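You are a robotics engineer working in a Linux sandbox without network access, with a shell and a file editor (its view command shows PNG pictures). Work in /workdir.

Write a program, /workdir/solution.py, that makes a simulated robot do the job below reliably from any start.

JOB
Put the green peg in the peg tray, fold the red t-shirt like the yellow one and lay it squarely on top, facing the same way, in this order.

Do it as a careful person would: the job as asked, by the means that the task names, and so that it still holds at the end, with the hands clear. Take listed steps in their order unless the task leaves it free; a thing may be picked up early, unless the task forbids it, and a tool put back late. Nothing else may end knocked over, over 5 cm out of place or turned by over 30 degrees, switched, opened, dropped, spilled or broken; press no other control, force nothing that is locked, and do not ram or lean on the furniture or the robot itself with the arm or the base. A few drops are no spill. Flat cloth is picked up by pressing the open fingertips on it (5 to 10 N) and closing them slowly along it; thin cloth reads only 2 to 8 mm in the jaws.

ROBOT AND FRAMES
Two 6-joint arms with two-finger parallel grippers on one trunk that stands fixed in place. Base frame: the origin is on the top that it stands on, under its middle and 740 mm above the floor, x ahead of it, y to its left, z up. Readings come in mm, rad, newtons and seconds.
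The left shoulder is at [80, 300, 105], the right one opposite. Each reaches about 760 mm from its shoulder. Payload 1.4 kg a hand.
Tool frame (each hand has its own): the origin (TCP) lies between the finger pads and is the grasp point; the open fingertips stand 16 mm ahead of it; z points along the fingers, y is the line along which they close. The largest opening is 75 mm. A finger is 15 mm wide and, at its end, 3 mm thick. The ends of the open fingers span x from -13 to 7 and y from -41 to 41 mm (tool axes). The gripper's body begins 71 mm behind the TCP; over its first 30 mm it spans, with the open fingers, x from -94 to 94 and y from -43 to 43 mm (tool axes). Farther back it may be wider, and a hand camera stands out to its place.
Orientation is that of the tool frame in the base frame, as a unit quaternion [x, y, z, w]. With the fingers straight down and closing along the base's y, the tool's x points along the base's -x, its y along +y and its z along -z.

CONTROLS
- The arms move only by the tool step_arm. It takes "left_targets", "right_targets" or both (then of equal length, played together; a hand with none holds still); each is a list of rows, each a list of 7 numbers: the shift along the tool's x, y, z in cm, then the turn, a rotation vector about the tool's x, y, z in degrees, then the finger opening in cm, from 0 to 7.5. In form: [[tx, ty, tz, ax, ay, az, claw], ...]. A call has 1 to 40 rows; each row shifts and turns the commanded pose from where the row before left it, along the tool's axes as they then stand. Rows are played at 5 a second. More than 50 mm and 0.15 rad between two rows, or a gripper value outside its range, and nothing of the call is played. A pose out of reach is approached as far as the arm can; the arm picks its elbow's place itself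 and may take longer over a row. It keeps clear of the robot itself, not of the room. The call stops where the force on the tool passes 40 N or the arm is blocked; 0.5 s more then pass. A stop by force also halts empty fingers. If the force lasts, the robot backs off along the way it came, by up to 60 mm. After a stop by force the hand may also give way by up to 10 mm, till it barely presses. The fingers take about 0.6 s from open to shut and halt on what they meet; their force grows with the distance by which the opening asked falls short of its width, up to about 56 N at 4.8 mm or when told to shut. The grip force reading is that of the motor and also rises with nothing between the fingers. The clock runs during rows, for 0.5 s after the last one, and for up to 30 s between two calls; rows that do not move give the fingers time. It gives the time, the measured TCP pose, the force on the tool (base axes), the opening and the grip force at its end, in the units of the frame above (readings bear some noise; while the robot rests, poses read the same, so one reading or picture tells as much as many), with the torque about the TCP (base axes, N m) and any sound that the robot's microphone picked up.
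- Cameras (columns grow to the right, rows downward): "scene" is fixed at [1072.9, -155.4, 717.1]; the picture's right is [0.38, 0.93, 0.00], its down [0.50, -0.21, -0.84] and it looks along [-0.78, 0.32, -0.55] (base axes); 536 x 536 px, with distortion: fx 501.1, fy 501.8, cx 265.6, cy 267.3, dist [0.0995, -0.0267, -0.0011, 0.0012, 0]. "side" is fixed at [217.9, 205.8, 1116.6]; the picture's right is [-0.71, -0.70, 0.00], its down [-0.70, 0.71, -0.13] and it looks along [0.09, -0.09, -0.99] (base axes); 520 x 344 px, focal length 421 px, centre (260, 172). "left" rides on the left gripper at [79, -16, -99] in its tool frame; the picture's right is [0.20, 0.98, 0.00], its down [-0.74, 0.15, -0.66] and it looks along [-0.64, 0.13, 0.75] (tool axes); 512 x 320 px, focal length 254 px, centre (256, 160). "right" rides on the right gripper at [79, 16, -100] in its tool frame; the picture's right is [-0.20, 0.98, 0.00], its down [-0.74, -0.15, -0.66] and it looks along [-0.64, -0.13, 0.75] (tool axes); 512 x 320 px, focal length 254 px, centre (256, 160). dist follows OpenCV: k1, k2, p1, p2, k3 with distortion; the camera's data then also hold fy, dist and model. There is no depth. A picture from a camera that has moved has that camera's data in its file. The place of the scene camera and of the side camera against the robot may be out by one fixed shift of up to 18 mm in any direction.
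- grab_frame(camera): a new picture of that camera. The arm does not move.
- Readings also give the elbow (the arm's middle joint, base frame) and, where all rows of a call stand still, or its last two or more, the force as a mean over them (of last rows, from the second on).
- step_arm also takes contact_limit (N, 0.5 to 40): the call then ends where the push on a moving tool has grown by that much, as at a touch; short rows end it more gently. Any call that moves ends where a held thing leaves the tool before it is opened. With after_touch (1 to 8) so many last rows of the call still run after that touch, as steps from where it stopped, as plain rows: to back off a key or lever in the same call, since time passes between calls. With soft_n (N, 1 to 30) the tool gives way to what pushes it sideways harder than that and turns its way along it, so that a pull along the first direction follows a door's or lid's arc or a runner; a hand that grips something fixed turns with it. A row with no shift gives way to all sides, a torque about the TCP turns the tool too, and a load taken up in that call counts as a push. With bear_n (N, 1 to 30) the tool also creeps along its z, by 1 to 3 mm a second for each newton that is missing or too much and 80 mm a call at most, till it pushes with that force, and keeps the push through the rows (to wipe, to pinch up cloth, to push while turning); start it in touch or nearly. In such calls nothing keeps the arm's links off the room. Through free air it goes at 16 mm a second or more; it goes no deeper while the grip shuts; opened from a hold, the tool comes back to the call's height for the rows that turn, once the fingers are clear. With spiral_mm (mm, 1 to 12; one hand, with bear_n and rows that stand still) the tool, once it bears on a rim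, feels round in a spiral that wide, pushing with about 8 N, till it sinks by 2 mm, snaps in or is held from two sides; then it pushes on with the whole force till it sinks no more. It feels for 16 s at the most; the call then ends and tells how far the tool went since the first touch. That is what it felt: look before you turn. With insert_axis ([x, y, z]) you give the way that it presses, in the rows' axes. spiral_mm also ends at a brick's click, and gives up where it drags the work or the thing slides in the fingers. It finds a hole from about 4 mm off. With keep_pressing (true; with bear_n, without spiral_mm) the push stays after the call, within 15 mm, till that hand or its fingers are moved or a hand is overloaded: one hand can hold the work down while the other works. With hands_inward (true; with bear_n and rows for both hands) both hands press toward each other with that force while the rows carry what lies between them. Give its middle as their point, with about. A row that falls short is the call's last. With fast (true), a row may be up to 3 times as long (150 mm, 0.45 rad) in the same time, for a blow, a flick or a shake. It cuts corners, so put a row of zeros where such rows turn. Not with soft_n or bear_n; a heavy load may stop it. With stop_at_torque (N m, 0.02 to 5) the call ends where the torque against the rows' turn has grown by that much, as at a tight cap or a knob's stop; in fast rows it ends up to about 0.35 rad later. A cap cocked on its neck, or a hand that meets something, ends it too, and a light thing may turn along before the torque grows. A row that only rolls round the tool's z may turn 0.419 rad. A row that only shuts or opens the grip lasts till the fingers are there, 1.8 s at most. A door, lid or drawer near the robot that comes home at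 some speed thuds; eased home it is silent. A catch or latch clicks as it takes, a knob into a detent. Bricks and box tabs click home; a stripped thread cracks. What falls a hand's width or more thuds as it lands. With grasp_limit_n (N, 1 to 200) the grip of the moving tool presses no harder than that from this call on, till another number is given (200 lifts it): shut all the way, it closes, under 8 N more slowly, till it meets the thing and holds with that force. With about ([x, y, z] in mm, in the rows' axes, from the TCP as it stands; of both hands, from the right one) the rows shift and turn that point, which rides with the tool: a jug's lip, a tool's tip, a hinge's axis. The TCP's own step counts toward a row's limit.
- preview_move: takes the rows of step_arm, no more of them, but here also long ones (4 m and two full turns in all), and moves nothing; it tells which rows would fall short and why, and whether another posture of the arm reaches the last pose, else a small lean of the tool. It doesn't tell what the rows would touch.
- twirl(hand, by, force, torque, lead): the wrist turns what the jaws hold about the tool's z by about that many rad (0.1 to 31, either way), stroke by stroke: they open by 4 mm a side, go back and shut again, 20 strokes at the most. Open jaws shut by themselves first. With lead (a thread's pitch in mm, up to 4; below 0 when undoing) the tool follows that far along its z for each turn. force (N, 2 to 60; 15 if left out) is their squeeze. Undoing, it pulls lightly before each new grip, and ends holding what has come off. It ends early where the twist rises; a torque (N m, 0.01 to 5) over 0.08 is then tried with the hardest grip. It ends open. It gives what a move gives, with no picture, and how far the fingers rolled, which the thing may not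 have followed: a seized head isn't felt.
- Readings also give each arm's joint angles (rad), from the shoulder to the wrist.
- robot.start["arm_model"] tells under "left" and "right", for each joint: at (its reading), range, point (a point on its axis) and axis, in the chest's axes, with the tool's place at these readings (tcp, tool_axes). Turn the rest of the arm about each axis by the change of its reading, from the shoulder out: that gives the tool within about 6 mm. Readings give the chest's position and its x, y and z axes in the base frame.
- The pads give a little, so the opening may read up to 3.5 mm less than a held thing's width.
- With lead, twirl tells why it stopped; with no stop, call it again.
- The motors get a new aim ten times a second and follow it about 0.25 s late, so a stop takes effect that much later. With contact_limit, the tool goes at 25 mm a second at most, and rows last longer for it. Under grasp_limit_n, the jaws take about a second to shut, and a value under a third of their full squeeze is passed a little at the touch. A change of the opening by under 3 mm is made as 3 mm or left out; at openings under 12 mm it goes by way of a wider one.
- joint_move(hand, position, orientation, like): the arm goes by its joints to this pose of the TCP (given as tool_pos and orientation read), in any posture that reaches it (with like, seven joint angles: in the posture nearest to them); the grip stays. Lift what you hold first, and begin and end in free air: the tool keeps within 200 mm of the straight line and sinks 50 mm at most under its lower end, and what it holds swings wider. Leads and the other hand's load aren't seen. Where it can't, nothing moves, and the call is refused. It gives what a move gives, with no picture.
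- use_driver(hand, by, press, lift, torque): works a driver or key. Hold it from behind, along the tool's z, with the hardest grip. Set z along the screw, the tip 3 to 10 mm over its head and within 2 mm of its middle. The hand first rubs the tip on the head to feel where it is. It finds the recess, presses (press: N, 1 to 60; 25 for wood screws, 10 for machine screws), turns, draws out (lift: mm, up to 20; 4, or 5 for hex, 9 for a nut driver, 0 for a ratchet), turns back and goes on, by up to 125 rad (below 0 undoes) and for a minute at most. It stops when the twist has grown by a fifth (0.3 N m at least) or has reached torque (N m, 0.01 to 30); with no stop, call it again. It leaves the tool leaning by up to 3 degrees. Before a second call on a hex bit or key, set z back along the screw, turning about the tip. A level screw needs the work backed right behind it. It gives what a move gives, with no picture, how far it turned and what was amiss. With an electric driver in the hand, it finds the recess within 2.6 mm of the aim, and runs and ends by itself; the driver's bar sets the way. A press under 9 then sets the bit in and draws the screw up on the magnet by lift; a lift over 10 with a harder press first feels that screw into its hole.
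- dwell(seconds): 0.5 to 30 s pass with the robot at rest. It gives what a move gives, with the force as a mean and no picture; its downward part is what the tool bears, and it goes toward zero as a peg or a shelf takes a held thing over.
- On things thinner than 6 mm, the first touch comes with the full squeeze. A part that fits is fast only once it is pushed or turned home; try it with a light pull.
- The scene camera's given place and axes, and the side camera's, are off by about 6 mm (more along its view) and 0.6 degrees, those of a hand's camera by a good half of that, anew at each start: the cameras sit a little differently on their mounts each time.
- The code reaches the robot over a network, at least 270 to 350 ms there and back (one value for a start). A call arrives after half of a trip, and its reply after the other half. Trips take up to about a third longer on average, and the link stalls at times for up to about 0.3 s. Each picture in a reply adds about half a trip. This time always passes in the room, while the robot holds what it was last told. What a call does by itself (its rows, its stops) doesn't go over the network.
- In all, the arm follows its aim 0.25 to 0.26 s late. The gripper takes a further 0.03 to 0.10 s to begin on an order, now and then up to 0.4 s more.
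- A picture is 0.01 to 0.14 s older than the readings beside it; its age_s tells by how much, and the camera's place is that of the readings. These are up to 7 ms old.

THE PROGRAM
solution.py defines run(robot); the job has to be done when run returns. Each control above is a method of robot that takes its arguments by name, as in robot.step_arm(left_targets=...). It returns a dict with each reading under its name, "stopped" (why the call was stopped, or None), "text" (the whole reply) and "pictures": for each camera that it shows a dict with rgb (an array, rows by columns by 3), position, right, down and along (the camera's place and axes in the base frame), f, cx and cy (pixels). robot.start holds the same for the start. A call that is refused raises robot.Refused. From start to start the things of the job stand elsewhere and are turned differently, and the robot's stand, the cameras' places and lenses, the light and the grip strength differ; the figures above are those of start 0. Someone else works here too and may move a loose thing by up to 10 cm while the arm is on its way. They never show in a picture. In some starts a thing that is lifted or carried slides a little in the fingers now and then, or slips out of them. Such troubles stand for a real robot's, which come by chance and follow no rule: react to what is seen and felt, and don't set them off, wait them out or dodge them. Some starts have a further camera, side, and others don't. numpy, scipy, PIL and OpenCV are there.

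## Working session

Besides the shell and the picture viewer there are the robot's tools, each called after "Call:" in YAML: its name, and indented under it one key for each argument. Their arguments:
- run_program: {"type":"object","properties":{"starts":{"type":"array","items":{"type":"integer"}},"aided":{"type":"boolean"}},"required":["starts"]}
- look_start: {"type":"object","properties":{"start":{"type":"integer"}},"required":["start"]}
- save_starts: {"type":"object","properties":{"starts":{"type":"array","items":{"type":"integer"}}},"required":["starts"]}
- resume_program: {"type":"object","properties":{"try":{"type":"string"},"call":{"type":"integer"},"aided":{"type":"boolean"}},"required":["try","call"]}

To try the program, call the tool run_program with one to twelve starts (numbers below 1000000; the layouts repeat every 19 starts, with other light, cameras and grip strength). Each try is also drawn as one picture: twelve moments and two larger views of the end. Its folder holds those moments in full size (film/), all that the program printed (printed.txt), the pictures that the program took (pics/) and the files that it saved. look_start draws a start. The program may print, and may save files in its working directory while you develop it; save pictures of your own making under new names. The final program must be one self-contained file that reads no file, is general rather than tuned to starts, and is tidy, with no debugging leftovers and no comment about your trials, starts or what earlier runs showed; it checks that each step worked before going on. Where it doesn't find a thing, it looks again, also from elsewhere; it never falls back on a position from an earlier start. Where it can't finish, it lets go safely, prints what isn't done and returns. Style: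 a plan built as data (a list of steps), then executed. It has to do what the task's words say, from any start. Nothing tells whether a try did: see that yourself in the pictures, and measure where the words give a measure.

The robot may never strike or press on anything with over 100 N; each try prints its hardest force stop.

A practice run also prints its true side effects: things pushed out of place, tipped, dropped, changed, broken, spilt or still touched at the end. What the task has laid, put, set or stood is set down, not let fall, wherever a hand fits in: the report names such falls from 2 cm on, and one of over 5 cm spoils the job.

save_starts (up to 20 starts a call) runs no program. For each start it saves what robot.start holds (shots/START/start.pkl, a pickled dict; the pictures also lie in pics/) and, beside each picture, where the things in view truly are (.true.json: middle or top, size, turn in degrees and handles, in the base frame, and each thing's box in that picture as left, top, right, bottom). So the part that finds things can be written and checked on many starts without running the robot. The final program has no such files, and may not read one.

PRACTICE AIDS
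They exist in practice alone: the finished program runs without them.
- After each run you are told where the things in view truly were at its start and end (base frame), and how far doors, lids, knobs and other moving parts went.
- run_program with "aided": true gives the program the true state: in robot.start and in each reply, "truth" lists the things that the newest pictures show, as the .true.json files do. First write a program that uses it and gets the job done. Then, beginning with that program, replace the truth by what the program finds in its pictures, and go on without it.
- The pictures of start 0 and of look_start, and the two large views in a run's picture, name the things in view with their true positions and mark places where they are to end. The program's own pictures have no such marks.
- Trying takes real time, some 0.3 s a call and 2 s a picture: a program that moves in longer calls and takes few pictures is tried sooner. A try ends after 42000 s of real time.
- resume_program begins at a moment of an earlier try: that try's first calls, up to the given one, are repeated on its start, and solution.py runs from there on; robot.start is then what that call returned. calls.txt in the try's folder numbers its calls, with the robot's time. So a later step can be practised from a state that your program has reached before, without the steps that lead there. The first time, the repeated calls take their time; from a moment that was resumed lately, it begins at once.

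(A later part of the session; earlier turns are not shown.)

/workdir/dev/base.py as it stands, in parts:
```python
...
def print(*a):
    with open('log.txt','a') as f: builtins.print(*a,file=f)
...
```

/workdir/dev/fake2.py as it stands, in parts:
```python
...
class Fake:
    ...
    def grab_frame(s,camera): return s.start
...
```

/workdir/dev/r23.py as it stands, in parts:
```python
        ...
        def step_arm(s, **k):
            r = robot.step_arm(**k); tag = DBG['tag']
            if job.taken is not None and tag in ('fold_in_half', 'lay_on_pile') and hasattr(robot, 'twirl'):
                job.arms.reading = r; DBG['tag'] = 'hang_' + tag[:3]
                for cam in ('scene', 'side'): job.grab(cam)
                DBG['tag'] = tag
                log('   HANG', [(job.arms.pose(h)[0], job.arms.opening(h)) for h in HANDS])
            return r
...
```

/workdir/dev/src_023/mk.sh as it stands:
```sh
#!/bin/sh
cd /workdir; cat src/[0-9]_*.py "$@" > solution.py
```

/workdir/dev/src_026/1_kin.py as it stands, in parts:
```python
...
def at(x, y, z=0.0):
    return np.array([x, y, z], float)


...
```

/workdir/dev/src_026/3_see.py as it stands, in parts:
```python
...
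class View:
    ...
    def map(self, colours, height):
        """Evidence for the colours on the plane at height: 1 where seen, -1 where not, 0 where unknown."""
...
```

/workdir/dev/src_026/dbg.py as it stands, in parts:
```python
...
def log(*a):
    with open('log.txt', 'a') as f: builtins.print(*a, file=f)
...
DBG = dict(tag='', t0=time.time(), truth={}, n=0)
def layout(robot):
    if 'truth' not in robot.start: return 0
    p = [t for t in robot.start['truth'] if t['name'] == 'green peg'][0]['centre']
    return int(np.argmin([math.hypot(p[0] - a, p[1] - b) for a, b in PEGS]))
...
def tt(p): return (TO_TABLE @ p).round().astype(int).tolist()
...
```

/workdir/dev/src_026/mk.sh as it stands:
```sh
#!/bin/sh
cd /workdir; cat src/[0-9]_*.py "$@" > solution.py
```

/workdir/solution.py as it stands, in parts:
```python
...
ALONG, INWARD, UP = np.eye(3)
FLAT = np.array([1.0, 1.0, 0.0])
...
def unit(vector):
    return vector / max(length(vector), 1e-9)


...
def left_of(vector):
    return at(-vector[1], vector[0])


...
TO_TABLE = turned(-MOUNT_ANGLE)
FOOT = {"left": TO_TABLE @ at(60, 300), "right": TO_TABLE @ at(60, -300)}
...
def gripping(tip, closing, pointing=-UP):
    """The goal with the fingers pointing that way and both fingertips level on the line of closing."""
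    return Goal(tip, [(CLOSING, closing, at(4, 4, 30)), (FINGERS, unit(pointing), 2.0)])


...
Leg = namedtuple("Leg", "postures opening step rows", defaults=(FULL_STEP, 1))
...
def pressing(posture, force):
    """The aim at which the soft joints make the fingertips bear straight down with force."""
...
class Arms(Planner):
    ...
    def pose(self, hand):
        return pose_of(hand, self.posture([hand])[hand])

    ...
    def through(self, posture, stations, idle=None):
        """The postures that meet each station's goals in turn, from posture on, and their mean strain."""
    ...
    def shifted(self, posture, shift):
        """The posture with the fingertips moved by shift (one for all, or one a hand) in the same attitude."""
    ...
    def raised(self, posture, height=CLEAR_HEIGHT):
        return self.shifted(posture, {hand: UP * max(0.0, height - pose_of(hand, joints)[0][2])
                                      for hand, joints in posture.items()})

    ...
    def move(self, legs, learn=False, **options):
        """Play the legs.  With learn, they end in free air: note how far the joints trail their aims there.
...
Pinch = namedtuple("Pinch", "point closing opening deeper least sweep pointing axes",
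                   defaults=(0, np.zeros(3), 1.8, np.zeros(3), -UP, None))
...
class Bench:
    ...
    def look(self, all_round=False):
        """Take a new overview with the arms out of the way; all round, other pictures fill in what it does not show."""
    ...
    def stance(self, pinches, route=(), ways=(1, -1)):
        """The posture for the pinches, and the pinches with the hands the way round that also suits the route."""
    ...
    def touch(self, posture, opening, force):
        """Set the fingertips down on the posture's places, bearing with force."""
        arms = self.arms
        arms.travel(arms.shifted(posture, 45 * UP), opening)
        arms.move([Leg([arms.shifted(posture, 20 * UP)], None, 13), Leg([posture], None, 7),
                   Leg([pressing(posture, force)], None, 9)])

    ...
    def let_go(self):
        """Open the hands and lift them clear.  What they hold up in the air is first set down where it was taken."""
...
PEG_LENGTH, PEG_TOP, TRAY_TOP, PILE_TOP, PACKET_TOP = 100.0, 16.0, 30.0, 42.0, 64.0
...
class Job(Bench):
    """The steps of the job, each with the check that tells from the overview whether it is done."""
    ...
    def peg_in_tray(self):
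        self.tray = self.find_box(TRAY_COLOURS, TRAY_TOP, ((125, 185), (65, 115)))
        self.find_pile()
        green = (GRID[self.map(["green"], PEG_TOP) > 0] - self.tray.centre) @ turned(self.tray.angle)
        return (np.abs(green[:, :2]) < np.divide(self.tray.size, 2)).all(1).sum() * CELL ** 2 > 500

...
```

View /workdir/runs/026_start271/film.png

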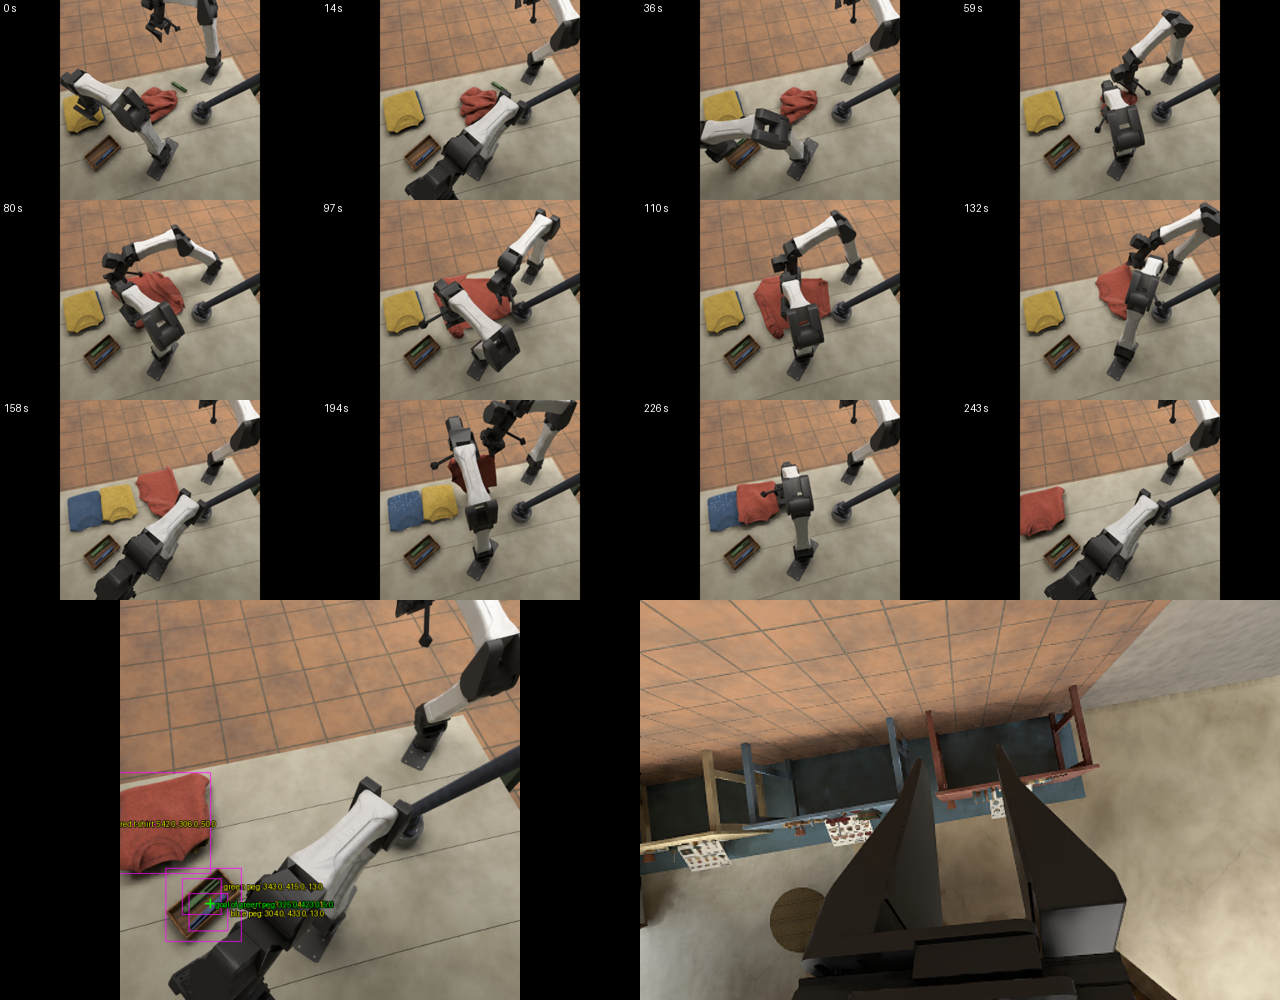

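```bash
cd /workdir; cat > dev/slip.py <<'E'
import re,glob,sys,ast
for d in sorted(glob.glob('runs/02[0-9]_*')+glob.glob('runs/018_*')):
    try: L=open(d+'/log.txt').read().split('\n')
    except: continue
    ix=[i for i,l in enumerate(L) if l.startswith('== fetch_pile')]
    if not ix: continue
    i=ix[0]
    before=[l for l in L[:i] if l.startswith('   pile ') and 'true' in l][-1]
    b=ast.literal_eval(before.split('true ')[1])
    seg=L[i:i+16]
    sl=[l for l in seg if 'SLAB' in l]
    ats=[l for l in seg if 'left at' in l][:3]
    if not sl or len(b)<2: continue
    a=ast.literal_eval(sl[0].split('SLAB ')[1])
    if len(a)<2: continue
    slip=(a[0][1][0]-a[1][1][0])-(b[0][0][0]-b[1][0][0])
    def zf(l):
        p=[float(x) for x in re.search(r'at \[(.*?)\]',l)[1].split()]; F=[float(x) for x in re.search(r'F \[(.*?)\]',l)[1].split()]
        return 'z %4.0f F %5.1f %5.1f %5.1f'%(p[2],*F)
    s=int(d.split('start')[1])
    print(d[5:8],'%4d L%-2d'%(s,s%19),'moved %4d slip %4d'%(a[0][1][0]-b[0][0][0],slip),'|',' | '.join(map(zf,ats[1:])))
E
python3 dev/slip.py; cat dev/r25.py; ls dev/*.py | tr '\n' ' '
```

```text
020  100 L5  moved -194 slip   -4 | z   33 F   3.4   0.5  16.4 | z   34 F   7.5   1.7  10.3
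020  101 L6  moved -358 slip   -4 | z   38 F   3.6   2.3  10.4 | z   36 F   7.1   1.1  11.4
020  102 L7  moved -349 slip    0 | z   35 F   2.8   1.3   8.6 | z   36 F   7.2   0.4  13.4
020  103 L8  moved -375 slip    0 | z   42 F   5.0   1.3  11.4 | z   35 F   6.8   1.1  12.8
020  104 L9  moved -298 slip    3 | z   48 F   5.0   0.4  14.2 | z   33 F   6.0  -1.1  10.9
020  105 L10 moved -158 slip   -1 | z   34 F  -4.0   1.2  11.8 | z   36 F   7.5   0.1  12.6
020  106 L11 moved -366 slip   -3 | z   42 F   2.6   1.2   8.3 | z   36 F   7.1   0.8  13.4
020  109 L14 moved -291 slip   -1 | z   38 F   2.4   1.0  10.8 | z   37 F   8.0   1.0  13.6
020  113 L18 moved -161 slip    1 | z   36 F   1.1  -1.1  11.7 | z   34 F   7.6   1.1  13.8
020   95 L0  moved -224 slip  -28 | z   36 F   3.8  -1.0  12.4 | z   34 F   8.9   0.2  12.8
020   97 L2  moved -301 slip   -3 | z   41 F   0.8   0.8   9.2 | z   35 F   7.6   0.0  12.1
020   98 L3  moved -366 slip    3 | z   37 F   1.9   0.2   7.2 | z   36 F   6.4   1.8  12.4
021  115 L1  moved -177 slip    4 | z   34 F   6.1  -1.5  16.2 | z   35 F   7.5   0.9  12.5
021  116 L2  moved -293 slip   -8 | z   40 F   4.4  -1.3  10.4 | z   35 F   6.7   1.0  12.7
021  118 L4  moved -254 slip   -2 | z   41 F   5.1   0.0  14.1 | z   34 F   6.8   1.7  12.5
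021  119 L5  moved -213 slip   -4 | z   34 F   1.8   0.6  13.1 | z   34 F   7.9   1.1   9.2
021  120 L6  moved -350 slip   -5 | z   37 F  -6.0  -1.5   6.0 | z   35 F   6.6   1.0  12.1
021  121 L7  moved -359 slip   -1 | z   35 F   2.7   0.4   7.2 | z   36 F   6.8   0.2  14.6
021  125 L11 moved -362 slip   -5 | z   41 F   6.8   0.6  12.1 | z   36 F   6.5   1.4  12.8
021  126 L12 moved -240 slip    1 | z   35 F  -8.3   0.8   8.2 | z   36 F   7.1   1.4  13.6
021  127 L13 moved -205 slip   -4 | z   35 F   0.0  -0.3  11.3 | z   35 F   7.8   1.2  12.8
021  129 L15 moved -210 slip  -15 | z   36 F   0.0  -0.3  10.6 | z   34 F   7.2   0.3  11.8
021  130 L16 moved -176 slip    1 | z   35 F  -6.6   1.3   9.8 | z   36 F   8.7  -0.3  13.8
021  131 L17 moved -219 slip    3 | z   39 F  -3.6   1.1   9.1 | z   35 F   6.6   1.0  11.1
022  131 L17 moved -202 slip    3 | z   37 F  -2.9   1.3  11.2 | z   35 F   7.7   1.2  14.2
022  134 L1  moved -182 slip    2 | z   35 F  -4.0   0.7  10.5 | z   35 F   8.3  -0.5  13.9
022  136 L3  moved -352 slip    3 | z   35 F   1.5   0.2   9.9 | z   35 F   6.3   1.1  12.1
022  137 L4  moved -255 slip   -2 | z   41 F  -3.1  -0.6   9.3 | z   34 F   6.5   1.2  11.1
022  138 L5  moved -199 slip   -4 | z   34 F   1.0   0.8  13.7 | z   33 F   7.4   2.1  11.1
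022  139 L6  moved -357 slip   -6 | z   38 F  -0.3  -0.5   6.1 | z   36 F   7.5   2.1  13.1
022  140 L7  moved -345 slip   -1 | z   35 F  -0.2  -0.2   6.1 | z   36 F   8.5   0.7  14.2
022  141 L8  moved -370 slip    0 | z   43 F   1.6   0.7  10.0 | z   35 F   8.4   1.9  11.0
022  142 L9  moved -298 slip    1 | z   49 F   2.8   0.4  14.1 | z   32 F   8.7   0.8  13.8
022  144 L11 moved -352 slip   -4 | z   41 F  -2.6  -1.0   7.9 | z   36 F   6.3   0.4  13.4
022  146 L13 moved -197 slip   -2 | z   34 F  -0.5  -0.3  12.3 | z   35 F   7.8   1.9  11.9
022  157 L5  moved -214 slip   -5 | z   34 F  -3.1   0.2  13.7 | z   34 F   7.1   0.7  11.1
024  100 L5  moved -206 slip   -4 | z   34 F   3.6  -0.2  16.8 | z   34 F   8.3   0.9  11.2
024  103 L8  moved -368 slip    1 | z   42 F   5.1   1.4  12.2 | z   35 F   6.2   0.8  11.7
024  119 L5  moved -204 slip   -5 | z   34 F  -0.3   2.0  13.0 | z   34 F   7.2   1.1   9.0
024  125 L11 moved -346 slip -334 | z   41 F   1.1  -0.4   8.7 | z   17 F   7.4  -1.1   5.2
024  127 L13 moved -209 slip   -1 | z   35 F   5.0   1.4  15.7 | z   36 F   6.3   0.4  12.9
024  136 L3  moved -365 slip    4 | z   36 F  -1.0   0.0   7.4 | z   36 F   6.4   1.2  12.4
024  138 L5  moved -200 slip   -2 | z   34 F  -6.1   1.2  11.5 | z   33 F   7.0   0.9  11.9
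024  174 L3  moved -354 slip    1 | z   35 F   7.1   1.6  11.9 | z   36 F   6.6   2.2  13.6
024  176 L5  moved -198 slip   -5 | z   34 F   2.4   0.9  15.1 | z   34 F   7.5   1.3  10.5
024  195 L5  moved -189 slip   -3 | z   34 F  -0.2   0.7  12.9 | z   34 F   6.6   1.0  10.6
024  214 L5  moved -204 slip    0 | z   34 F   0.6   1.7  14.3 | z   34 F   6.0   0.4   8.4
024  233 L5  moved -190 slip   -5 | z   34 F   2.8   0.9  14.0 | z   34 F   8.2   1.6  11.4
026  247 L0  moved -225 slip   -3 | z   35 F   6.1  -1.2  16.4 | z   35 F   8.9   0.1  12.2
026  248 L1  moved -187 slip    2 | z   34 F  -4.2   1.3  13.1 | z   36 F  10.1   1.5  13.6
026  250 L3  moved -344 slip    0 | z   34 F   4.3   0.6  17.2 | z   35 F   7.3   1.6  12.2
026  251 L4  moved -257 slip   -3 | z   37 F  -6.1  -0.2  12.1 | z   37 F   6.6   2.3  12.3
026  252 L5  moved -207 slip   -5 | z   33 F   5.4   1.0  17.3 | z   34 F   6.5   0.8  11.2
026  253 L6  moved -352 slip   -4 | z   34 F  -3.3  -1.0  13.6 | z   35 F   7.1   1.2  13.5
026  254 L7  moved -328 slip   -2 | z   32 F   2.6  -0.3  16.3 | z   36 F   7.5   0.3  13.7
026  255 L8  moved -373 slip   -3 | z   36 F   1.5  -0.3  17.9 | z   36 F   5.9   0.3  12.9
026  256 L9  moved -311 slip   -1 | z   38 F   4.1   0.3  17.7 | z   37 F   6.6   1.6  11.9
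026  258 L11 moved -352 slip   -6 | z   35 F   4.0   1.4  17.6 | z   36 F   6.9   0.4  12.0
026  263 L16 moved -171 slip    1 | z   35 F  -0.5  -0.8  13.6 | z   36 F   8.7   1.0  11.4
026  271 L5  moved -183 slip -178 | z   33 F   5.9   0.4  17.3 | z   18 F   6.2  -0.9   4.2
def run(robot):
    n = layout(robot); job = Job(robot); arms = job.arms
    log('VARIANT', n)
    work_at(job, PLAN[0])
    DBG['tag'] = 'check'
    # floor views in other attitudes
    for roll, lean in ((0.0, 0.2), (0.9, 0.0), (-0.9, 0.0)):
        for hand, place in (("left", at(250, -380, 120)), ("right", at(40, -490, 130))):
            out = unit((place - FOOT[hand]) * FLAT)
            if hand == 'right': arms.park()
            q = arms.solve_afresh(hand, gripping(place, turned(roll) @ left_of(out), lean * out - UP))
            arms.travel({hand: q}, 75)
            v = job.grab(hand); log('   RESID', hand, np.degrees(arms.posture()[hand][3:]), np.degrees(v.twist()))
        arms.park()
    log('   OFFSET', job.offset)
    outline = job.cloth(14)
    for hand, d in (('left', at(1, 0.5)), ('right', at(-1, -0.5))):
        p = farthest(outline, d); p = p + 15 * inward_at(outline, p)
        posture, job.pinches = job.stance({hand: Pinch(p + UP, INWARD, 55)})
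        job.line_up(posture, 14); arms.park()
dev/base.py dev/bstats.py dev/cfg.py dev/chk1.py dev/col.py dev/e1.py dev/e2.py dev/e3.py dev/e4.py dev/ed.py dev/fake.py dev/fake2.py dev/fin.py dev/fit2.py dev/fit3.py dev/fit4.py dev/fitcol.py dev/fitj.py dev/hang.py dev/kin.py dev/last.py dev/laypath.py dev/laypinch.py dev/linetab.py dev/misstab.py dev/mont.py dev/mot0.py dev/opt0.py dev/ortho.py dev/pinchstats.py dev/r10.py dev/r11.py dev/r12.py dev/r13.py dev/r14.py dev/r15.py dev/r16.py dev/r17.py dev/r19.py dev/r20.py dev/r21.py dev/r23.py dev/r25.py dev/rep.py dev/seq.py dev/show.py dev/slip.py dev/sol_019.py dev/t1.py dev/t10.py dev/t11.py dev/t12.py dev/t13.py dev/t14.py dev/t15.py dev/t16.py dev/t17.py dev/t18.py dev/t19.py dev/t2.py dev/t20.py dev/t21.py dev/t22.py dev/t23.py dev/t24.py dev/t3.py dev/t4.py dev/t5.py dev/t6.py dev/t7.py dev/t8.py dev/t9.py dev/tilt.py dev/tilt2.py dev/tilt3.py dev/tilt4.py dev/tips.py dev/tr.py dev/tr2.py dev/vt.py 
```

```bash
cd /workdir
cat > dev/r27.py <<'E'
def run(robot):
    n = layout(robot); job = Job(robot); arms = job.arms
    log('VARIANT', n)
    def slabs():
        T = {t['name']: t for t in robot.grab_frame(camera='side')['truth'] if 'centre' in t}
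        DBG['truth'].update(T)
        return [TO_TABLE @ DBG['truth'][k]['centre'] for k in ('folded yellow t-shirt', 'folded blue t-shirt')]
    job.look(); job.peg_in_tray()
    y, b = slabs()
    trials = [(42, 14, 14), (0, 14, 14), (-42, 14, 14), (42, 26, 14), (42, 14, 6), (42, 7, 14), (0, 7, 14), (-42, 7, 14), (42, 3, 14), (0, 3, 14), (-42, 3, 14), (42, 7, 30), (42, 7, 5)]
    for lead, force, step in trials:
        rel = (y - b)[0] - 4
        sign = (-1 if rel > 0 else 1) if abs(rel) > 12 else (-1 if y[0] > 560 else 1)
        way = sign * ALONG
        places = np.linspace(y * FLAT + lead * way + PILE_TOP * UP, y * FLAT + (lead + 55) * way + PILE_TOP * UP, 3)
        try:
            posture, spots = job.stance({"left": Pinch(places[0], left_of(unit((places.mean(0) - FOOT["left"]) * FLAT)))})
            postures = arms.through(posture, [{"left": gripping(place, spots["left"].closing)} for place in places])[0]
            job.touch(posture, 0, force); F0 = arms.reading['left_wrist_force']
            arms.move([Leg([pressing(one, force) for one in postures], 0, step)])
            F = TO_TABLE @ arms.reading['left_wrist_force']; z = arms.pose('left')[0][2]
            arms.move([Leg([arms.shifted(arms.posture(["left"]), 25 * UP)], 0, 14), Leg([arms.raised(postures[-1], 90)], 0)])
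        except Setback as e:
            log('SETBACK', e); job.let_go(); F, z = np.zeros(3), 0
        y1, b1 = slabs()
        log('TRIAL lead %3d force %2d step %2d dir %+d rel0 %4.0f | yellow %4.0f blue %4.0f slip %4.0f | z %.0f' % (lead, force, step, sign, rel, (y1 - y) @ way, (b1 - b) @ way, (y1 - y - b1 + b) @ way, z), F)
        y, b = y1, b1
        if abs((y - b)[0]) > 70: break
E
src/mk.sh src/dbg.py dev/r27.py; python3 -c "import ast;ast.parse(open('solution.py').read())"
```

```text
(no output)
```

Call:
run_program:
  starts: [271,125,95,129,57,252,248,263]
  aided: true

```text
start 271: the program ran to its end; ended at 148 s after 73 calls; force stops 0; side effects: wj pile was pushed out of place; picture: runs/027_start271/film.png
truly, at the start (base frame, mm): green peg middle [181.0, -95.0, 8.0], turned 174.0 degrees; peg tray top [321.0, 423.0, 5.0], turned 76.0 degrees; red t-shirt middle [230.0, 71.0, 26.0], its own corners (two of the hem, then the upper outer ends) [[219.0, 87.0, 1.0], [213.0, 20.0, 1.0], [210.0, -22.0, 5.0], [219.0, 169.0, 1.0]], the middle of its top edge [163.0, -23.0, 1.0], 24% lying open; folded yellow t-shirt middle [541.0, 309.0, 31.0], turned 52.0 degrees; folded blue t-shirt middle [536.0, 304.0, 10.0], turned 50.0 degrees; peg tray middle [321.0, 423.0, 15.0], turned 76.0 degrees; blue peg middle [301.0, 433.0, 13.0], turned 79.0 degrees
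truly, at the end (base frame, mm): green peg middle [181.0, -95.0, 8.0], turned 174.0 degrees; peg tray top [321.0, 423.0, 5.0], turned 76.0 degrees; red t-shirt middle [230.0, 71.0, 26.0], its own corners (two of the hem, then the upper outer ends) [[219.0, 87.0, 1.0], [213.0, 20.0, 1.0], [210.0, -22.0, 5.0], [219.0, 169.0, 1.0]], the middle of its top edge [163.0, -23.0, 1.0], 24% lying open; folded yellow t-shirt middle [474.0, 296.0, 31.0], turned 57.0 degrees; folded blue t-shirt middle [466.0, 286.0, 10.0], turned 54.0 degrees; peg tray middle [321.0, 423.0, 15.0], turned 76.0 degrees; blue peg middle [301.0, 433.0, 13.0], turned 79.0 degrees

start 125: the program crashed; ended at 15 s after 8 calls; force stops 0; side effects: none; picture: runs/027_start125/film.png
truly, at the start (base frame, mm): green peg middle [171.0, 18.0, 8.0], turned -142.0 degrees; peg tray top [388.0, 495.0, 5.0], turned 28.0 degrees; red t-shirt middle [348.0, 209.0, 26.0], its own corners (two of the hem, then the upper outer ends) [[343.0, 227.0, 1.0], [314.0, 167.0, 1.0], [296.0, 129.0, 5.0], [373.0, 304.0, 1.0]], the middle of its top edge [252.0, 145.0, 1.0], 24% lying open; peg tray middle [388.0, 495.0, 15.0], turned 28.0 degrees; blue peg middle [382.0, 516.0, 13.0], turned 31.0 degrees; folded yellow t-shirt middle [666.0, 438.0, 31.0], turned 51.0 degrees; folded blue t-shirt middle [661.0, 433.0, 10.0], turned 49.0 degrees
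truly, at the end (base frame, mm): green peg middle [171.0, 18.0, 8.0], turned -142.0 degrees; peg tray top [388.0, 495.0, 5.0], turned 28.0 degrees; red t-shirt middle [348.0, 209.0, 26.0], its own corners (two of the hem, then the upper outer ends) [[343.0, 227.0, 1.0], [314.0, 167.0, 1.0], [296.0, 129.0, 5.0], [373.0, 304.0, 1.0]], the middle of its top edge [252.0, 145.0, 1.0], 24% lying open; blue peg middle [382.0, 516.0, 13.0], turned 31.0 degrees; peg tray middle [388.0, 495.0, 15.0], turned 28.0 degrees
Traceback (most recent call last):
  File "solution.py", line 1380, in run
    y, b = slabs()
           ~~~~~^^
  File "solution.py", line 1378, in slabs
    return [TO_TABLE @ DBG['truth'][k]['centre'] for k in ('folded yellow t-shirt', 'folded blue t-shirt')]
                       ~~~~~~~~~~~~^^^
KeyError: 'folded yellow t-shirt'

start 95: the program ran to its end; ended at 155 s after 73 calls; force stops 0; side effects: wj pile was pushed out of place; picture: runs/027_start95/film.png
truly, at the start (base frame, mm): green peg middle [252.0, -82.0, 8.0], turned 65.0 degrees; peg tray top [421.0, 533.0, 5.0], turned 42.0 degrees; red t-shirt middle [318.0, 105.0, 26.0], its own corners (two of the hem, then the upper outer ends) [[306.0, 119.0, 1.0], [310.0, 52.0, 1.0], [313.0, 10.0, 5.0], [293.0, 200.0, 1.0]], the middle of its top edge [266.0, 2.0, 1.0], 24% lying open; folded yellow t-shirt middle [606.0, 292.0, 31.0], turned 46.0 degrees; folded blue t-shirt middle [605.0, 289.0, 10.0], turned 43.0 degrees; peg tray middle [421.0, 533.0, 15.0], turned 42.0 degrees; blue peg middle [410.0, 552.0, 13.0], turned 45.0 degrees
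truly, at the end (base frame, mm): green peg middle [252.0, -82.0, 8.0], turned 65.0 degrees; peg tray top [421.0, 533.0, 5.0], turned 42.0 degrees; red t-shirt middle [318.0, 105.0, 26.0], its own corners (two of the hem, then the upper outer ends) [[306.0, 119.0, 1.0], [310.0, 52.0, 1.0], [313.0, 10.0, 5.0], [293.0, 200.0, 1.0]], the middle of its top edge [266.0, 2.0, 1.0], 24% lying open; folded yellow t-shirt middle [508.0, 271.0, 31.0], turned 62.0 degrees; folded blue t-shirt middle [504.0, 263.0, 10.0], turned 60.0 degrees; peg tray middle [421.0, 533.0, 15.0], turned 42.0 degrees; blue peg middle [410.0, 552.0, 13.0], turned 45.0 degrees

start 129: the program ran to its end; ended at 151 s after 73 calls; force stops 0; side effects: wj pile was pushed out of place; picture: runs/027_start129/film.png
truly, at the start (base frame, mm): green peg middle [247.0, -120.0, 8.0], turned -99.0 degrees; peg tray top [412.0, 441.0, 5.0], turned 23.0 degrees; red t-shirt middle [297.0, 48.0, 26.0], its own corners (two of the hem, then the upper outer ends) [[283.0, 61.0, 1.0], [293.0, -5.0, 1.0], [300.0, -47.0, 5.0], [264.0, 141.0, 1.0]], the middle of its top edge [255.0, -58.0, 1.0], 24% lying open; peg tray middle [412.0, 441.0, 15.0], turned 23.0 degrees; folded yellow t-shirt middle [557.0, 251.0, 31.0], turned 50.0 degrees; blue peg middle [408.0, 463.0, 13.0], turned 26.0 degrees; folded blue t-shirt middle [552.0, 247.0, 10.0], turned 48.0 degrees
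truly, at the end (base frame, mm): green peg middle [247.0, -120.0, 8.0], turned -99.0 degrees; peg tray top [412.0, 441.0, 5.0], turned 23.0 degrees; red t-shirt middle [297.0, 48.0, 26.0], its own corners (two of the hem, then the upper outer ends) [[283.0, 61.0, 1.0], [293.0, -5.0, 1.0], [300.0, -47.0, 5.0], [264.0, 141.0, 1.0]], the middle of its top edge [255.0, -58.0, 1.0], 24% lying open; folded yellow t-shirt middle [514.0, 293.0, 31.0], turned 73.0 degrees; folded blue t-shirt middle [511.0, 280.0, 10.0], turned 70.0 degrees; peg tray middle [412.0, 441.0, 15.0], turned 23.0 degrees; blue peg middle [408.0, 463.0, 13.0], turned 26.0 degrees

start 57: the program ran to its end; ended at 151 s after 73 calls; force stops 0; side effects: wj pile was pushed out of place; picture: runs/027_start57/film.png
truly, at the start (base frame, mm): green peg middle [252.0, -82.0, 8.0], turned 65.0 degrees; peg tray top [421.0, 533.0, 5.0], turned 42.0 degrees; red t-shirt middle [318.0, 105.0, 26.0], its own corners (two of the hem, then the upper outer ends) [[306.0, 119.0, 1.0], [310.0, 52.0, 1.0], [313.0, 10.0, 5.0], [293.0, 200.0, 1.0]], the middle of its top edge [266.0, 2.0, 1.0], 24% lying open; folded yellow t-shirt middle [606.0, 292.0, 31.0], turned 46.0 degrees; folded blue t-shirt middle [605.0, 289.0, 10.0], turned 43.0 degrees; peg tray middle [421.0, 533.0, 15.0], turned 42.0 degrees; blue peg middle [410.0, 552.0, 13.0], turned 45.0 degrees
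truly, at the end (base frame, mm): green peg middle [252.0, -82.0, 8.0], turned 65.0 degrees; peg tray top [421.0, 533.0, 5.0], turned 42.0 degrees; red t-shirt middle [318.0, 105.0, 26.0], its own corners (two of the hem, then the upper outer ends) [[306.0, 119.0, 1.0], [310.0, 52.0, 1.0], [313.0, 10.0, 5.0], [293.0, 200.0, 1.0]], the middle of its top edge [266.0, 2.0, 1.0], 24% lying open; folded yellow t-shirt middle [482.0, 256.0, 31.0], turned 68.0 degrees; folded blue t-shirt middle [490.0, 262.0, 10.0], turned 64.0 degrees; peg tray middle [421.0, 533.0, 15.0], turned 42.0 degrees; blue peg middle [410.0, 552.0, 13.0], turned 45.0 degrees

start 252: the program ran to its end; ended at 149 s after 73 calls; force stops 0; side effects: wj pile was pushed out of place; picture: runs/027_start252/film.png
truly, at the start (base frame, mm): green peg middle [181.0, -95.0, 8.0], turned 174.0 degrees; peg tray top [321.0, 423.0, 5.0], turned 76.0 degrees; red t-shirt middle [230.0, 71.0, 26.0], its own corners (two of the hem, then the upper outer ends) [[219.0, 87.0, 1.0], [213.0, 20.0, 1.0], [210.0, -22.0, 5.0], [219.0, 169.0, 1.0]], the middle of its top edge [163.0, -23.0, 1.0], 24% lying open; folded yellow t-shirt middle [541.0, 309.0, 31.0], turned 52.0 degrees; folded blue t-shirt middle [536.0, 304.0, 10.0], turned 50.0 degrees; peg tray middle [321.0, 423.0, 15.0], turned 76.0 degrees; blue peg middle [301.0, 433.0, 13.0], turned 79.0 degrees
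truly, at the end (base frame, mm): green peg middle [181.0, -95.0, 8.0], turned 174.0 degrees; peg tray top [321.0, 423.0, 5.0], turned 76.0 degrees; red t-shirt middle [230.0, 71.0, 26.0], its own corners (two of the hem, then the upper outer ends) [[219.0, 87.0, 1.0], [213.0, 20.0, 1.0], [210.0, -22.0, 5.0], [219.0, 169.0, 1.0]], the middle of its top edge [163.0, -23.0, 1.0], 24% lying open; folded yellow t-shirt middle [476.0, 301.0, 31.0], turned 67.0 degrees; folded blue t-shirt middle [475.0, 296.0, 10.0], turned 64.0 degrees; peg tray middle [321.0, 423.0, 15.0], turned 76.0 degrees; blue peg middle [301.0, 433.0, 13.0], turned 79.0 degrees

start 248: the program ran to its end; ended at 152 s after 73 calls; force stops 0; side effects: wj pile was pushed out of place; picture: runs/027_start248/film.png
truly, at the start (base frame, mm): green peg middle [206.0, -194.0, 8.0], turned 13.0 degrees; peg tray top [354.0, 400.0, 5.0], turned 45.0 degrees; red t-shirt middle [334.0, 126.0, 26.0], its own corners (two of the hem, then the upper outer ends) [[331.0, 145.0, 1.0], [298.0, 87.0, 1.0], [278.0, 50.0, 5.0], [365.0, 220.0, 1.0]], the middle of its top edge [235.0, 68.0, 1.0], 24% lying open; peg tray middle [354.0, 400.0, 15.0], turned 45.0 degrees; blue peg middle [342.0, 420.0, 13.0], turned 48.0 degrees; folded yellow t-shirt middle [573.0, 264.0, 31.0], turned 41.0 degrees; folded blue t-shirt middle [575.0, 263.0, 10.0], turned 38.0 degrees
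truly, at the end (base frame, mm): green peg middle [206.0, -194.0, 8.0], turned 13.0 degrees; peg tray top [354.0, 400.0, 5.0], turned 45.0 degrees; red t-shirt middle [333.0, 125.0, 26.0], its own corners (two of the hem, then the upper outer ends) [[331.0, 145.0, 1.0], [298.0, 86.0, 1.0], [278.0, 49.0, 5.0], [352.0, 208.0, 2.0]], the middle of its top edge [235.0, 68.0, 1.0], 23% lying open; folded yellow t-shirt middle [486.0, 250.0, 31.0], turned 54.0 degrees; folded blue t-shirt middle [480.0, 242.0, 10.0], turned 51.0 degrees; peg tray middle [354.0, 400.0, 15.0], turned 45.0 degrees; blue peg middle [342.0, 420.0, 13.0], turned 48.0 degrees

start 263: the program ran to its end; ended at 156 s after 73 calls; force stops 0; side effects: wj pile was pushed out of place; picture: runs/027_start263/film.png
truly, at the start (base frame, mm): green peg middle [233.0, -151.0, 8.0], turned -134.0 degrees; peg tray top [401.0, 396.0, 5.0], turned 48.0 degrees; red t-shirt middle [354.0, 79.0, 26.0], its own corners (two of the hem, then the upper outer ends) [[345.0, 96.0, 1.0], [333.0, 30.0, 1.0], [326.0, -12.0, 5.0], [353.0, 178.0, 1.0]], the middle of its top edge [279.0, -8.0, 1.0], 24% lying open; peg tray middle [401.0, 396.0, 15.0], turned 48.0 degrees; blue peg middle [388.0, 415.0, 13.0], turned 51.0 degrees; folded yellow t-shirt middle [578.0, 270.0, 31.0], turned 44.0 degrees; folded blue t-shirt middle [578.0, 267.0, 10.0], turned 42.0 degrees
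truly, at the end (base frame, mm): green peg middle [233.0, -151.0, 8.0], turned -134.0 degrees; peg tray top [401.0, 397.0, 5.0], turned 48.0 degrees; red t-shirt middle [354.0, 79.0, 26.0], its own corners (two of the hem, then the upper outer ends) [[345.0, 96.0, 1.0], [333.0, 30.0, 1.0], [326.0, -12.0, 5.0], [353.0, 178.0, 1.0]], the middle of its top edge [279.0, -8.0, 1.0], 24% lying open; folded yellow t-shirt middle [576.0, 349.0, 31.0], turned 53.0 degrees; folded blue t-shirt middle [580.0, 359.0, 10.0], turned 49.0 degrees; peg tray middle [401.0, 397.0, 15.0], turned 48.0 degrees; blue peg middle [388.0, 415.0, 13.0], turned 51.0 degrees
```

```bash
cd /workdir; for s in 271 95 129 57 252 248 263; do echo == $s; grep "TRIAL\|SETB" runs/027_start$s/log.txt | cut -c7-; done
```

```text
== 271
lead  42 force 14 step 14 dir -1 rel0    3 | yellow   21 blue   21 slip   -0 | z 35 [ 9.1 -3.4 11.5]
lead   0 force 14 step 14 dir -1 rel0    3 | yellow   20 blue   21 slip   -1 | z 35 [ 9.7 -3.5 11. ]
lead -42 force 14 step 14 dir -1 rel0    4 | yellow   34 blue   33 slip    1 | z 35 [ 9.3 -4.7 13. ]
lead  42 force 26 step 14 dir +1 rel0    4 | yellow   13 blue   12 slip    1 | z 29 [-1.6 -4.2 28.6]
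lead  42 force 14 step  6 dir +1 rel0    5 | yellow   12 blue   13 slip   -1 | z 33 [-10.4   1.5  13.6]
lead  42 force  7 step 14 dir +1 rel0    4 | yellow   21 blue   21 slip    0 | z 36 [-7.6  3.3  5.6]
lead   0 force  7 step 14 dir -1 rel0    4 | yellow   33 blue   33 slip   -0 | z 35 [ 5.4 -1.3  5.8]
lead -42 force  7 step 14 dir +1 rel0    4 | yellow   22 blue   21 slip    1 | z 35 [-9.1  5.2  2.9]
lead  42 force  3 step 14 dir -1 rel0    5 | yellow   36 blue   35 slip    1 | z 36 [ 5.1 -4.1  3. ]
lead   0 force  3 step 14 dir +1 rel0    4 | yellow    9 blue    7 slip    2 | z 39 [-6.7  5.4 -1.8]
lead -42 force  3 step 14 dir +1 rel0    7 | yellow   11 blue    8 slip    2 | z 38 [-6.6  3.8  0.7]
lead  42 force  7 step 30 dir +1 rel0    9 | yellow   26 blue   25 slip    1 | z 37 [-10.5   5.4   3.9]
lead  42 force  7 step  5 dir -1 rel0    9 | yellow   28 blue   27 slip    1 | z 35 [ 6.7 -4.2  7. ]
== 95
lead  42 force 14 step 14 dir -1 rel0   -1 | yellow   35 blue   37 slip   -1 | z 35 [ 8.6 -5.4 11.2]
lead   0 force 14 step 14 dir -1 rel0    0 | yellow   37 blue   38 slip   -1 | z 35 [ 7.  -4.2 11.8]
lead -42 force 14 step 14 dir -1 rel0    2 | yellow   40 blue   40 slip   -0 | z 35 [ 7.8 -3.6  9.8]
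lead  42 force 26 step 14 dir +1 rel0    2 | yellow   11 blue    8 slip    3 | z 24 [-3.  -2.8 29. ]
lead  42 force 14 step  6 dir +1 rel0    4 | yellow   14 blue   15 slip   -1 | z 33 [-7.4  0.6 17.1]
lead  42 force  7 step 14 dir +1 rel0    4 | yellow   23 blue   23 slip    0 | z 35 [-5.6  0.5 10.8]
lead   0 force  7 step 14 dir -1 rel0    4 | yellow   43 blue   41 slip    2 | z 36 [ 8.4 -6.3  7.2]
lead -42 force  7 step 14 dir +1 rel0    2 | yellow   36 blue   37 slip   -1 | z 35 [-9.   8.6  4.9]
lead  42 force  3 step 14 dir -1 rel0    1 | yellow   48 blue   47 slip    1 | z 37 [ 5.2 -5.4  4.4]
lead   0 force  3 step 14 dir +1 rel0   -0 | yellow   19 blue   15 slip    4 | z 39 [-6.9  7.3 -0.5]
lead -42 force  3 step 14 dir +1 rel0    4 | yellow   44 blue   42 slip    1 | z 38 [-7.9  7.8  0.5]
lead  42 force  7 step 30 dir -1 rel0    5 | yellow   39 blue   39 slip   -0 | z 36 [ 6.9 -4.3  6.9]
lead  42 force  7 step  5 dir +1 rel0    5 | yellow   11 blue   12 slip   -1 | z 35 [-8.6  2.5  9. ]
== 129
lead  42 force 14 step 14 dir -1 rel0    2 | yellow   23 blue   24 slip   -1 | z 36 [ 7.4 -5.1 11.6]
lead   0 force 14 step 14 dir +1 rel0    3 | yellow   16 blue   15 slip    1 | z 33 [-7.6  0.1 18.1]
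lead -42 force 14 step 14 dir -1 rel0    4 | yellow   29 blue   30 slip   -1 | z 37 [3.3 1.8 7.3]
lead  42 force 26 step 14 dir +1 rel0    4 | yellow   14 blue   14 slip    0 | z 23 [-3.4 -3.8 28.9]
lead  42 force 14 step  6 dir +1 rel0    4 | yellow   11 blue   13 slip   -2 | z 33 [-10.    3.   16.5]
lead  42 force  7 step 14 dir +1 rel0    2 | yellow   21 blue   22 slip   -1 | z 36 [-7.7  2.1  9.5]
lead   0 force  7 step 14 dir -1 rel0    1 | yellow   39 blue   37 slip    2 | z 37 [ 8.  -6.4  7.7]
lead -42 force  7 step 14 dir +1 rel0   -1 | yellow   30 blue   29 slip    1 | z 36 [-8.8  6.2  2.7]
lead  42 force  3 step 14 dir -1 rel0   -0 | yellow   47 blue   42 slip    4 | z 38 [ 7.4 -5.2  6.7]
lead   0 force  3 step 14 dir +1 rel0   -5 | yellow   37 blue   35 slip    2 | z 39 [-7.   5.6  0.9]
lead -42 force  3 step 14 dir -1 rel0   -3 | yellow   39 blue   36 slip    3 | z 38 [ 7.1 -4.3  4. ]
lead  42 force  7 step 30 dir +1 rel0   -5 | yellow   23 blue   11 slip   13 | z 36 [-6.6  2.4  7.3]
lead  42 force  7 step  5 dir +1 rel0    7 | yellow   25 blue   25 slip    0 | z 36 [-10.3   6.    5.2]
== 57
lead  42 force 14 step 14 dir -1 rel0   -1 | yellow   35 blue   35 slip   -1 | z 36 [ 7.7 -4.6 12. ]
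lead   0 force 14 step 14 dir -1 rel0   -0 | yellow   45 blue   46 slip   -1 | z 36 [3.2 0.6 8.2]
lead -42 force 14 step 14 dir +1 rel0    0 | yellow   20 blue   21 slip   -1 | z 32 [-12.3   4.7  10.9]
lead  42 force 26 step 14 dir -1 rel0   -1 | yellow   24 blue   26 slip   -2 | z 31 [ 8.1 -1.8 20.1]
lead  42 force 14 step  6 dir +1 rel0    1 | yellow    8 blue    5 slip    3 | z 33 [-4.9 -1.9 18.9]
lead  42 force  7 step 14 dir +1 rel0    4 | yellow   16 blue   16 slip    0 | z 36 [-7.6  2.1 10.8]
lead   0 force  7 step 14 dir -1 rel0    4 | yellow   43 blue   43 slip    0 | z 36 [ 7.3 -6.6  6. ]
lead -42 force  7 step 14 dir +1 rel0    4 | yellow   22 blue   21 slip    1 | z 35 [-9.3  8.6  2.2]
lead  42 force  3 step 14 dir +1 rel0    4 | yellow   44 blue   44 slip    0 | z 41 [-7.5  4.5  1.3]
lead   0 force  3 step 14 dir -1 rel0    4 | yellow   21 blue   18 slip    3 | z 38 [ 8.9 -7.1  4.5]
lead -42 force  3 step 14 dir -1 rel0    2 | yellow   28 blue   17 slip   11 | z 39 [ 8.6 -6.7  4.5]
lead  42 force  7 step 30 dir +1 rel0   -9 | yellow   21 blue   21 slip    0 | z 36 [-5.3  1.3  8.4]
lead  42 force  7 step  5 dir -1 rel0   -9 | yellow   47 blue   42 slip    5 | z 36 [ 6.6 -4.8  6.1]
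== 252
lead  42 force 14 step 14 dir -1 rel0    3 | yellow   23 blue   25 slip   -2 | z 35 [ 9.5 -4.  11.2]
lead   0 force 14 step 14 dir -1 rel0    5 | yellow   21 blue   20 slip    1 | z 35 [ 9.1 -3.6 11.7]
lead -42 force 14 step 14 dir +1 rel0    4 | yellow   19 blue   19 slip    0 | z 33 [-9.6  1.6 10.3]
lead  42 force 26 step 14 dir -1 rel0    4 | yellow   25 blue   25 slip   -0 | z 32 [ 7.8 -0.1 19.8]
lead  42 force 14 step  6 dir +1 rel0    4 | yellow   13 blue   15 slip   -2 | z 33 [-4.2 -4.  19.9]
lead  42 force  7 step 14 dir -1 rel0    2 | yellow   31 blue   30 slip    1 | z 35 [ 6.4 -5.2  6.2]
lead   0 force  7 step 14 dir +1 rel0    0 | yellow   25 blue   25 slip    0 | z 35 [-10.    4.6   4.2]
lead -42 force  7 step 14 dir +1 rel0    0 | yellow   28 blue   26 slip    2 | z 35 [-8.8  5.5  3.6]
lead  42 force  3 step 14 dir -1 rel0    2 | yellow   51 blue   47 slip    4 | z 37 [ 4.9 -5.   3.3]
lead   0 force  3 step 14 dir +1 rel0   -2 | yellow   16 blue   12 slip    4 | z 37 [-7.8  7.  -0.6]
lead -42 force  3 step 14 dir +1 rel0    2 | yellow   28 blue   28 slip   -1 | z 38 [-8.9  4.7 -0.6]
lead  42 force  7 step 30 dir -1 rel0    2 | yellow   47 blue   45 slip    2 | z 35 [ 5.  -3.7  6.2]
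lead  42 force  7 step  5 dir +1 rel0   -0 | yellow   18 blue   18 slip    1 | z 35 [-7.8  1.8  7.2]
== 248
lead  42 force 14 step 14 dir -1 rel0   -5 | yellow   35 blue   36 slip   -1 | z 36 [2.2 2.9 7. ]
lead   0 force 14 step 14 dir +1 rel0   -3 | yellow   13 blue   13 slip    1 | z 33 [-7.9  1.8 16.6]
lead -42 force 14 step 14 dir -1 rel0   -3 | yellow   30 blue   30 slip    1 | z 36 [ 4.4  0.6 10.7]
lead  42 force 26 step 14 dir +1 rel0   -3 | yellow   13 blue   11 slip    2 | z 24 [-7.8  1.3 26.3]
lead  42 force 14 step  6 dir +1 rel0   -1 | yellow    9 blue    6 slip    4 | z 33 [-6.6  0.8 18.6]
lead  42 force  7 step 14 dir -1 rel0    2 | yellow   33 blue   32 slip    1 | z 37 [ 6.9 -4.6  7.7]
lead   0 force  7 step 14 dir +1 rel0    2 | yellow   23 blue   23 slip    0 | z 35 [-2.3 -1.8  9.3]
lead -42 force  7 step 14 dir +1 rel0    2 | yellow   28 blue   28 slip    0 | z 35 [-10.    6.6   6.2]
lead  42 force  3 step 14 dir -1 rel0    2 | yellow   44 blue   45 slip   -1 | z 38 [ 7.1 -6.6  5.3]
lead   0 force  3 step 14 dir +1 rel0    3 | yellow   25 blue   26 slip   -1 | z 38 [-9.2  6.6  0.5]
lead -42 force  3 step 14 dir -1 rel0    2 | yellow   33 blue   35 slip   -2 | z 39 [ 9.1 -6.6  4.7]
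lead  42 force  7 step 30 dir +1 rel0    4 | yellow   33 blue   33 slip    0 | z 38 [-9.8  5.   3.4]
lead  42 force  7 step  5 dir -1 rel0    4 | yellow   41 blue   42 slip   -1 | z 37 [ 7.6 -4.5  8.1]
== 263
lead  42 force 14 step 14 dir -1 rel0   -2 | yellow   37 blue   37 slip    1 | z 36 [ 6.6 -6.6 12.1]
lead   0 force 14 step 14 dir -1 rel0   -3 | yellow   40 blue   40 slip   -1 | z 36 [ 6.3 -3.  10.8]
lead -42 force 14 step 14 dir +1 rel0   -2 | yellow   18 blue   19 slip   -1 | z 33 [-12.3   6.6  11.1]
lead  42 force 26 step 14 dir +1 rel0   -3 | yellow    8 blue    6 slip    2 | z 24 [-4.3 -0.5 28.3]
lead  42 force 14 step  6 dir +1 rel0   -0 | yellow   13 blue    9 slip    4 | z 33 [-5.5  0.6 18.3]
lead  42 force  7 step 14 dir -1 rel0    3 | yellow   45 blue   46 slip   -1 | z 37 [ 6.5 -4.5  7.6]
lead   0 force  7 step 14 dir +1 rel0    4 | yellow   30 blue   30 slip    1 | z 36 [-9.1  7.2  3.2]
lead -42 force  7 step 14 dir +1 rel0    4 | yellow   34 blue   35 slip   -1 | z 36 [-8.8  7.5  2.3]
lead  42 force  3 step 14 dir -1 rel0    4 | yellow   44 blue    4 slip   40 | z 39 [ 6.4 -4.6  5.2]
lead   0 force  3 step 14 dir +1 rel0  -37 | yellow   27 blue   22 slip    5 | z 40 [-7.3  6.  -0.7]
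lead -42 force  3 step 14 dir +1 rel0  -32 | yellow   45 blue   31 slip   14 | z 40 [-8.3  8.2 -0.4]
lead  42 force  7 step 30 dir +1 rel0  -17 | yellow   24 blue   22 slip    2 | z 36 [-4.8  0.1 11.3]
lead  42 force  7 step  5 dir +1 rel0  -15 | yellow   21 blue   19 slip    1 | z 37 [-6.3  1.9  9.4]
```

```bash
cd /workdir; sed -n 52,64p runs/026_start271/calls.txt | cut -c1-900; grep -n "fetch_pile call" runs/024_start125/log.txt
```

```text
52 121.9 s step_arm
53 125.1 s step_arm
54 128.5 s step_arm
55 132.1 s step_arm
56 134.2 s step_arm
57 139.3 s step_arm
58 139.7 s grab_frame
59 144.5 s step_arm
60 148.0 s step_arm
61 151.8 s step_arm
62 153.7 s step_arm
63 154.1 s grab_frame
64 158.1 s step_arm
147:== fetch_pile call 53
```

```bash
cd /workdir; cat > dev/r28.py <<'E'
MODE = 'MODE0'
def run(robot):
    R = TO_TABLE @ Rotation.from_quat(robot.start['left_orientation']).as_matrix()
    def slabs(what):
        r = robot.grab_frame(camera='side')
        T = {t['name']: t for t in r['truth'] if 'centre' in t}
        print(what, [(tt(T[k]['centre']), T[k]['yaw'] + 45) for k in ('folded yellow t-shirt', 'folded blue t-shirt') if k in T], tt(np.array(r['left_tool_pos'])), TO_TABLE @ r['left_wrist_force'])
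    def go(du, n, dz=0.0):
        robot.step_arm(left_targets=[[*(R.T @ at(du, 0, dz) / 10).tolist(), 0, 0, 0, 0]] * n)
        slabs('du %d x %d dz %.1f' % (du, n, dz))
    for du, n, dz in SCRIPT: go(du, n, dz)
SCRIPT = [(-14, 7, 0.5), (-14, 3, 0.5), (14, 4, -0.5), (14, 3, -0.5), (-14, 7, 0.5)]
E
src/mk.sh src/dbg.py dev/r28.py
```

```text
(no output)
```

Call:
resume_program:
  try: "026_start271"
  call: 60
  aided: true

```text
start 271: the program crashed; ended at 151 s after 2 calls; force stops 0; side effects: wj pile was pushed out of place; wj pile is still touched; picture: runs/028_start271/film.png
truly, at the start (base frame, mm): green peg middle [181.0, -95.0, 8.0], turned 174.0 degrees; peg tray top [321.0, 423.0, 5.0], turned 76.0 degrees; red t-shirt middle [230.0, 71.0, 26.0], its own corners (two of the hem, then the upper outer ends) [[219.0, 87.0, 1.0], [213.0, 20.0, 1.0], [210.0, -22.0, 5.0], [219.0, 169.0, 1.0]], the middle of its top edge [163.0, -23.0, 1.0], 24% lying open; folded yellow t-shirt middle [541.0, 309.0, 31.0], turned 52.0 degrees; folded blue t-shirt middle [536.0, 304.0, 10.0], turned 50.0 degrees; peg tray middle [321.0, 423.0, 15.0], turned 76.0 degrees; blue peg middle [301.0, 433.0, 13.0], turned 79.0 degrees
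truly, at the end (base frame, mm): green peg middle [343.0, 415.0, 13.0], turned -103.0 degrees; peg tray top [325.0, 423.0, 5.0], turned 75.0 degrees; red t-shirt middle [273.0, -31.0, -1.0], its own corners (two of the hem, then the upper outer ends) [[205.0, 118.0, 2.0], [419.0, -59.0, -39.0], [382.0, -119.0, -123.0], [176.0, 116.0, 7.0]], the middle of its top edge [372.0, 43.0, 2.0], 46% lying open; folded yellow t-shirt middle [500.0, 257.0, 28.0], turned 52.0 degrees; folded blue t-shirt middle [495.0, 252.0, 10.0], turned 50.0 degrees; peg tray middle [325.0, 423.0, 15.0], turned 75.0 degrees; blue peg middle [304.0, 433.0, 13.0], turned 79.0 degrees
Traceback (most recent call last):
  File "solution.py", line 1382, in run
    for du, n, dz in SCRIPT: go(du, n, dz)
                             ~~^^^^^^^^^^^
  File "solution.py", line 1381, in go
    slabs('du %d x %d dz %.1f' % (du, n, dz))
    ~~~~~^^^^^^^^^^^^^^^^^^^^^^^^^^^^^^^^^^^^
  File "solution.py", line 1378, in slabs
    print(what, [(tt(T[k]['centre']), T[k]['yaw'] + 45) for k in ('folded yellow t-shirt', 'folded blue t-shirt') if k in T], tt(np.array(r['left_tool_pos'])), TO_TABLE @ r['left_wrist_force'])
                                                                                                                                          ~^^^^^^^^^^^^^^^^^
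KeyError: 'left_tool_pos'
```

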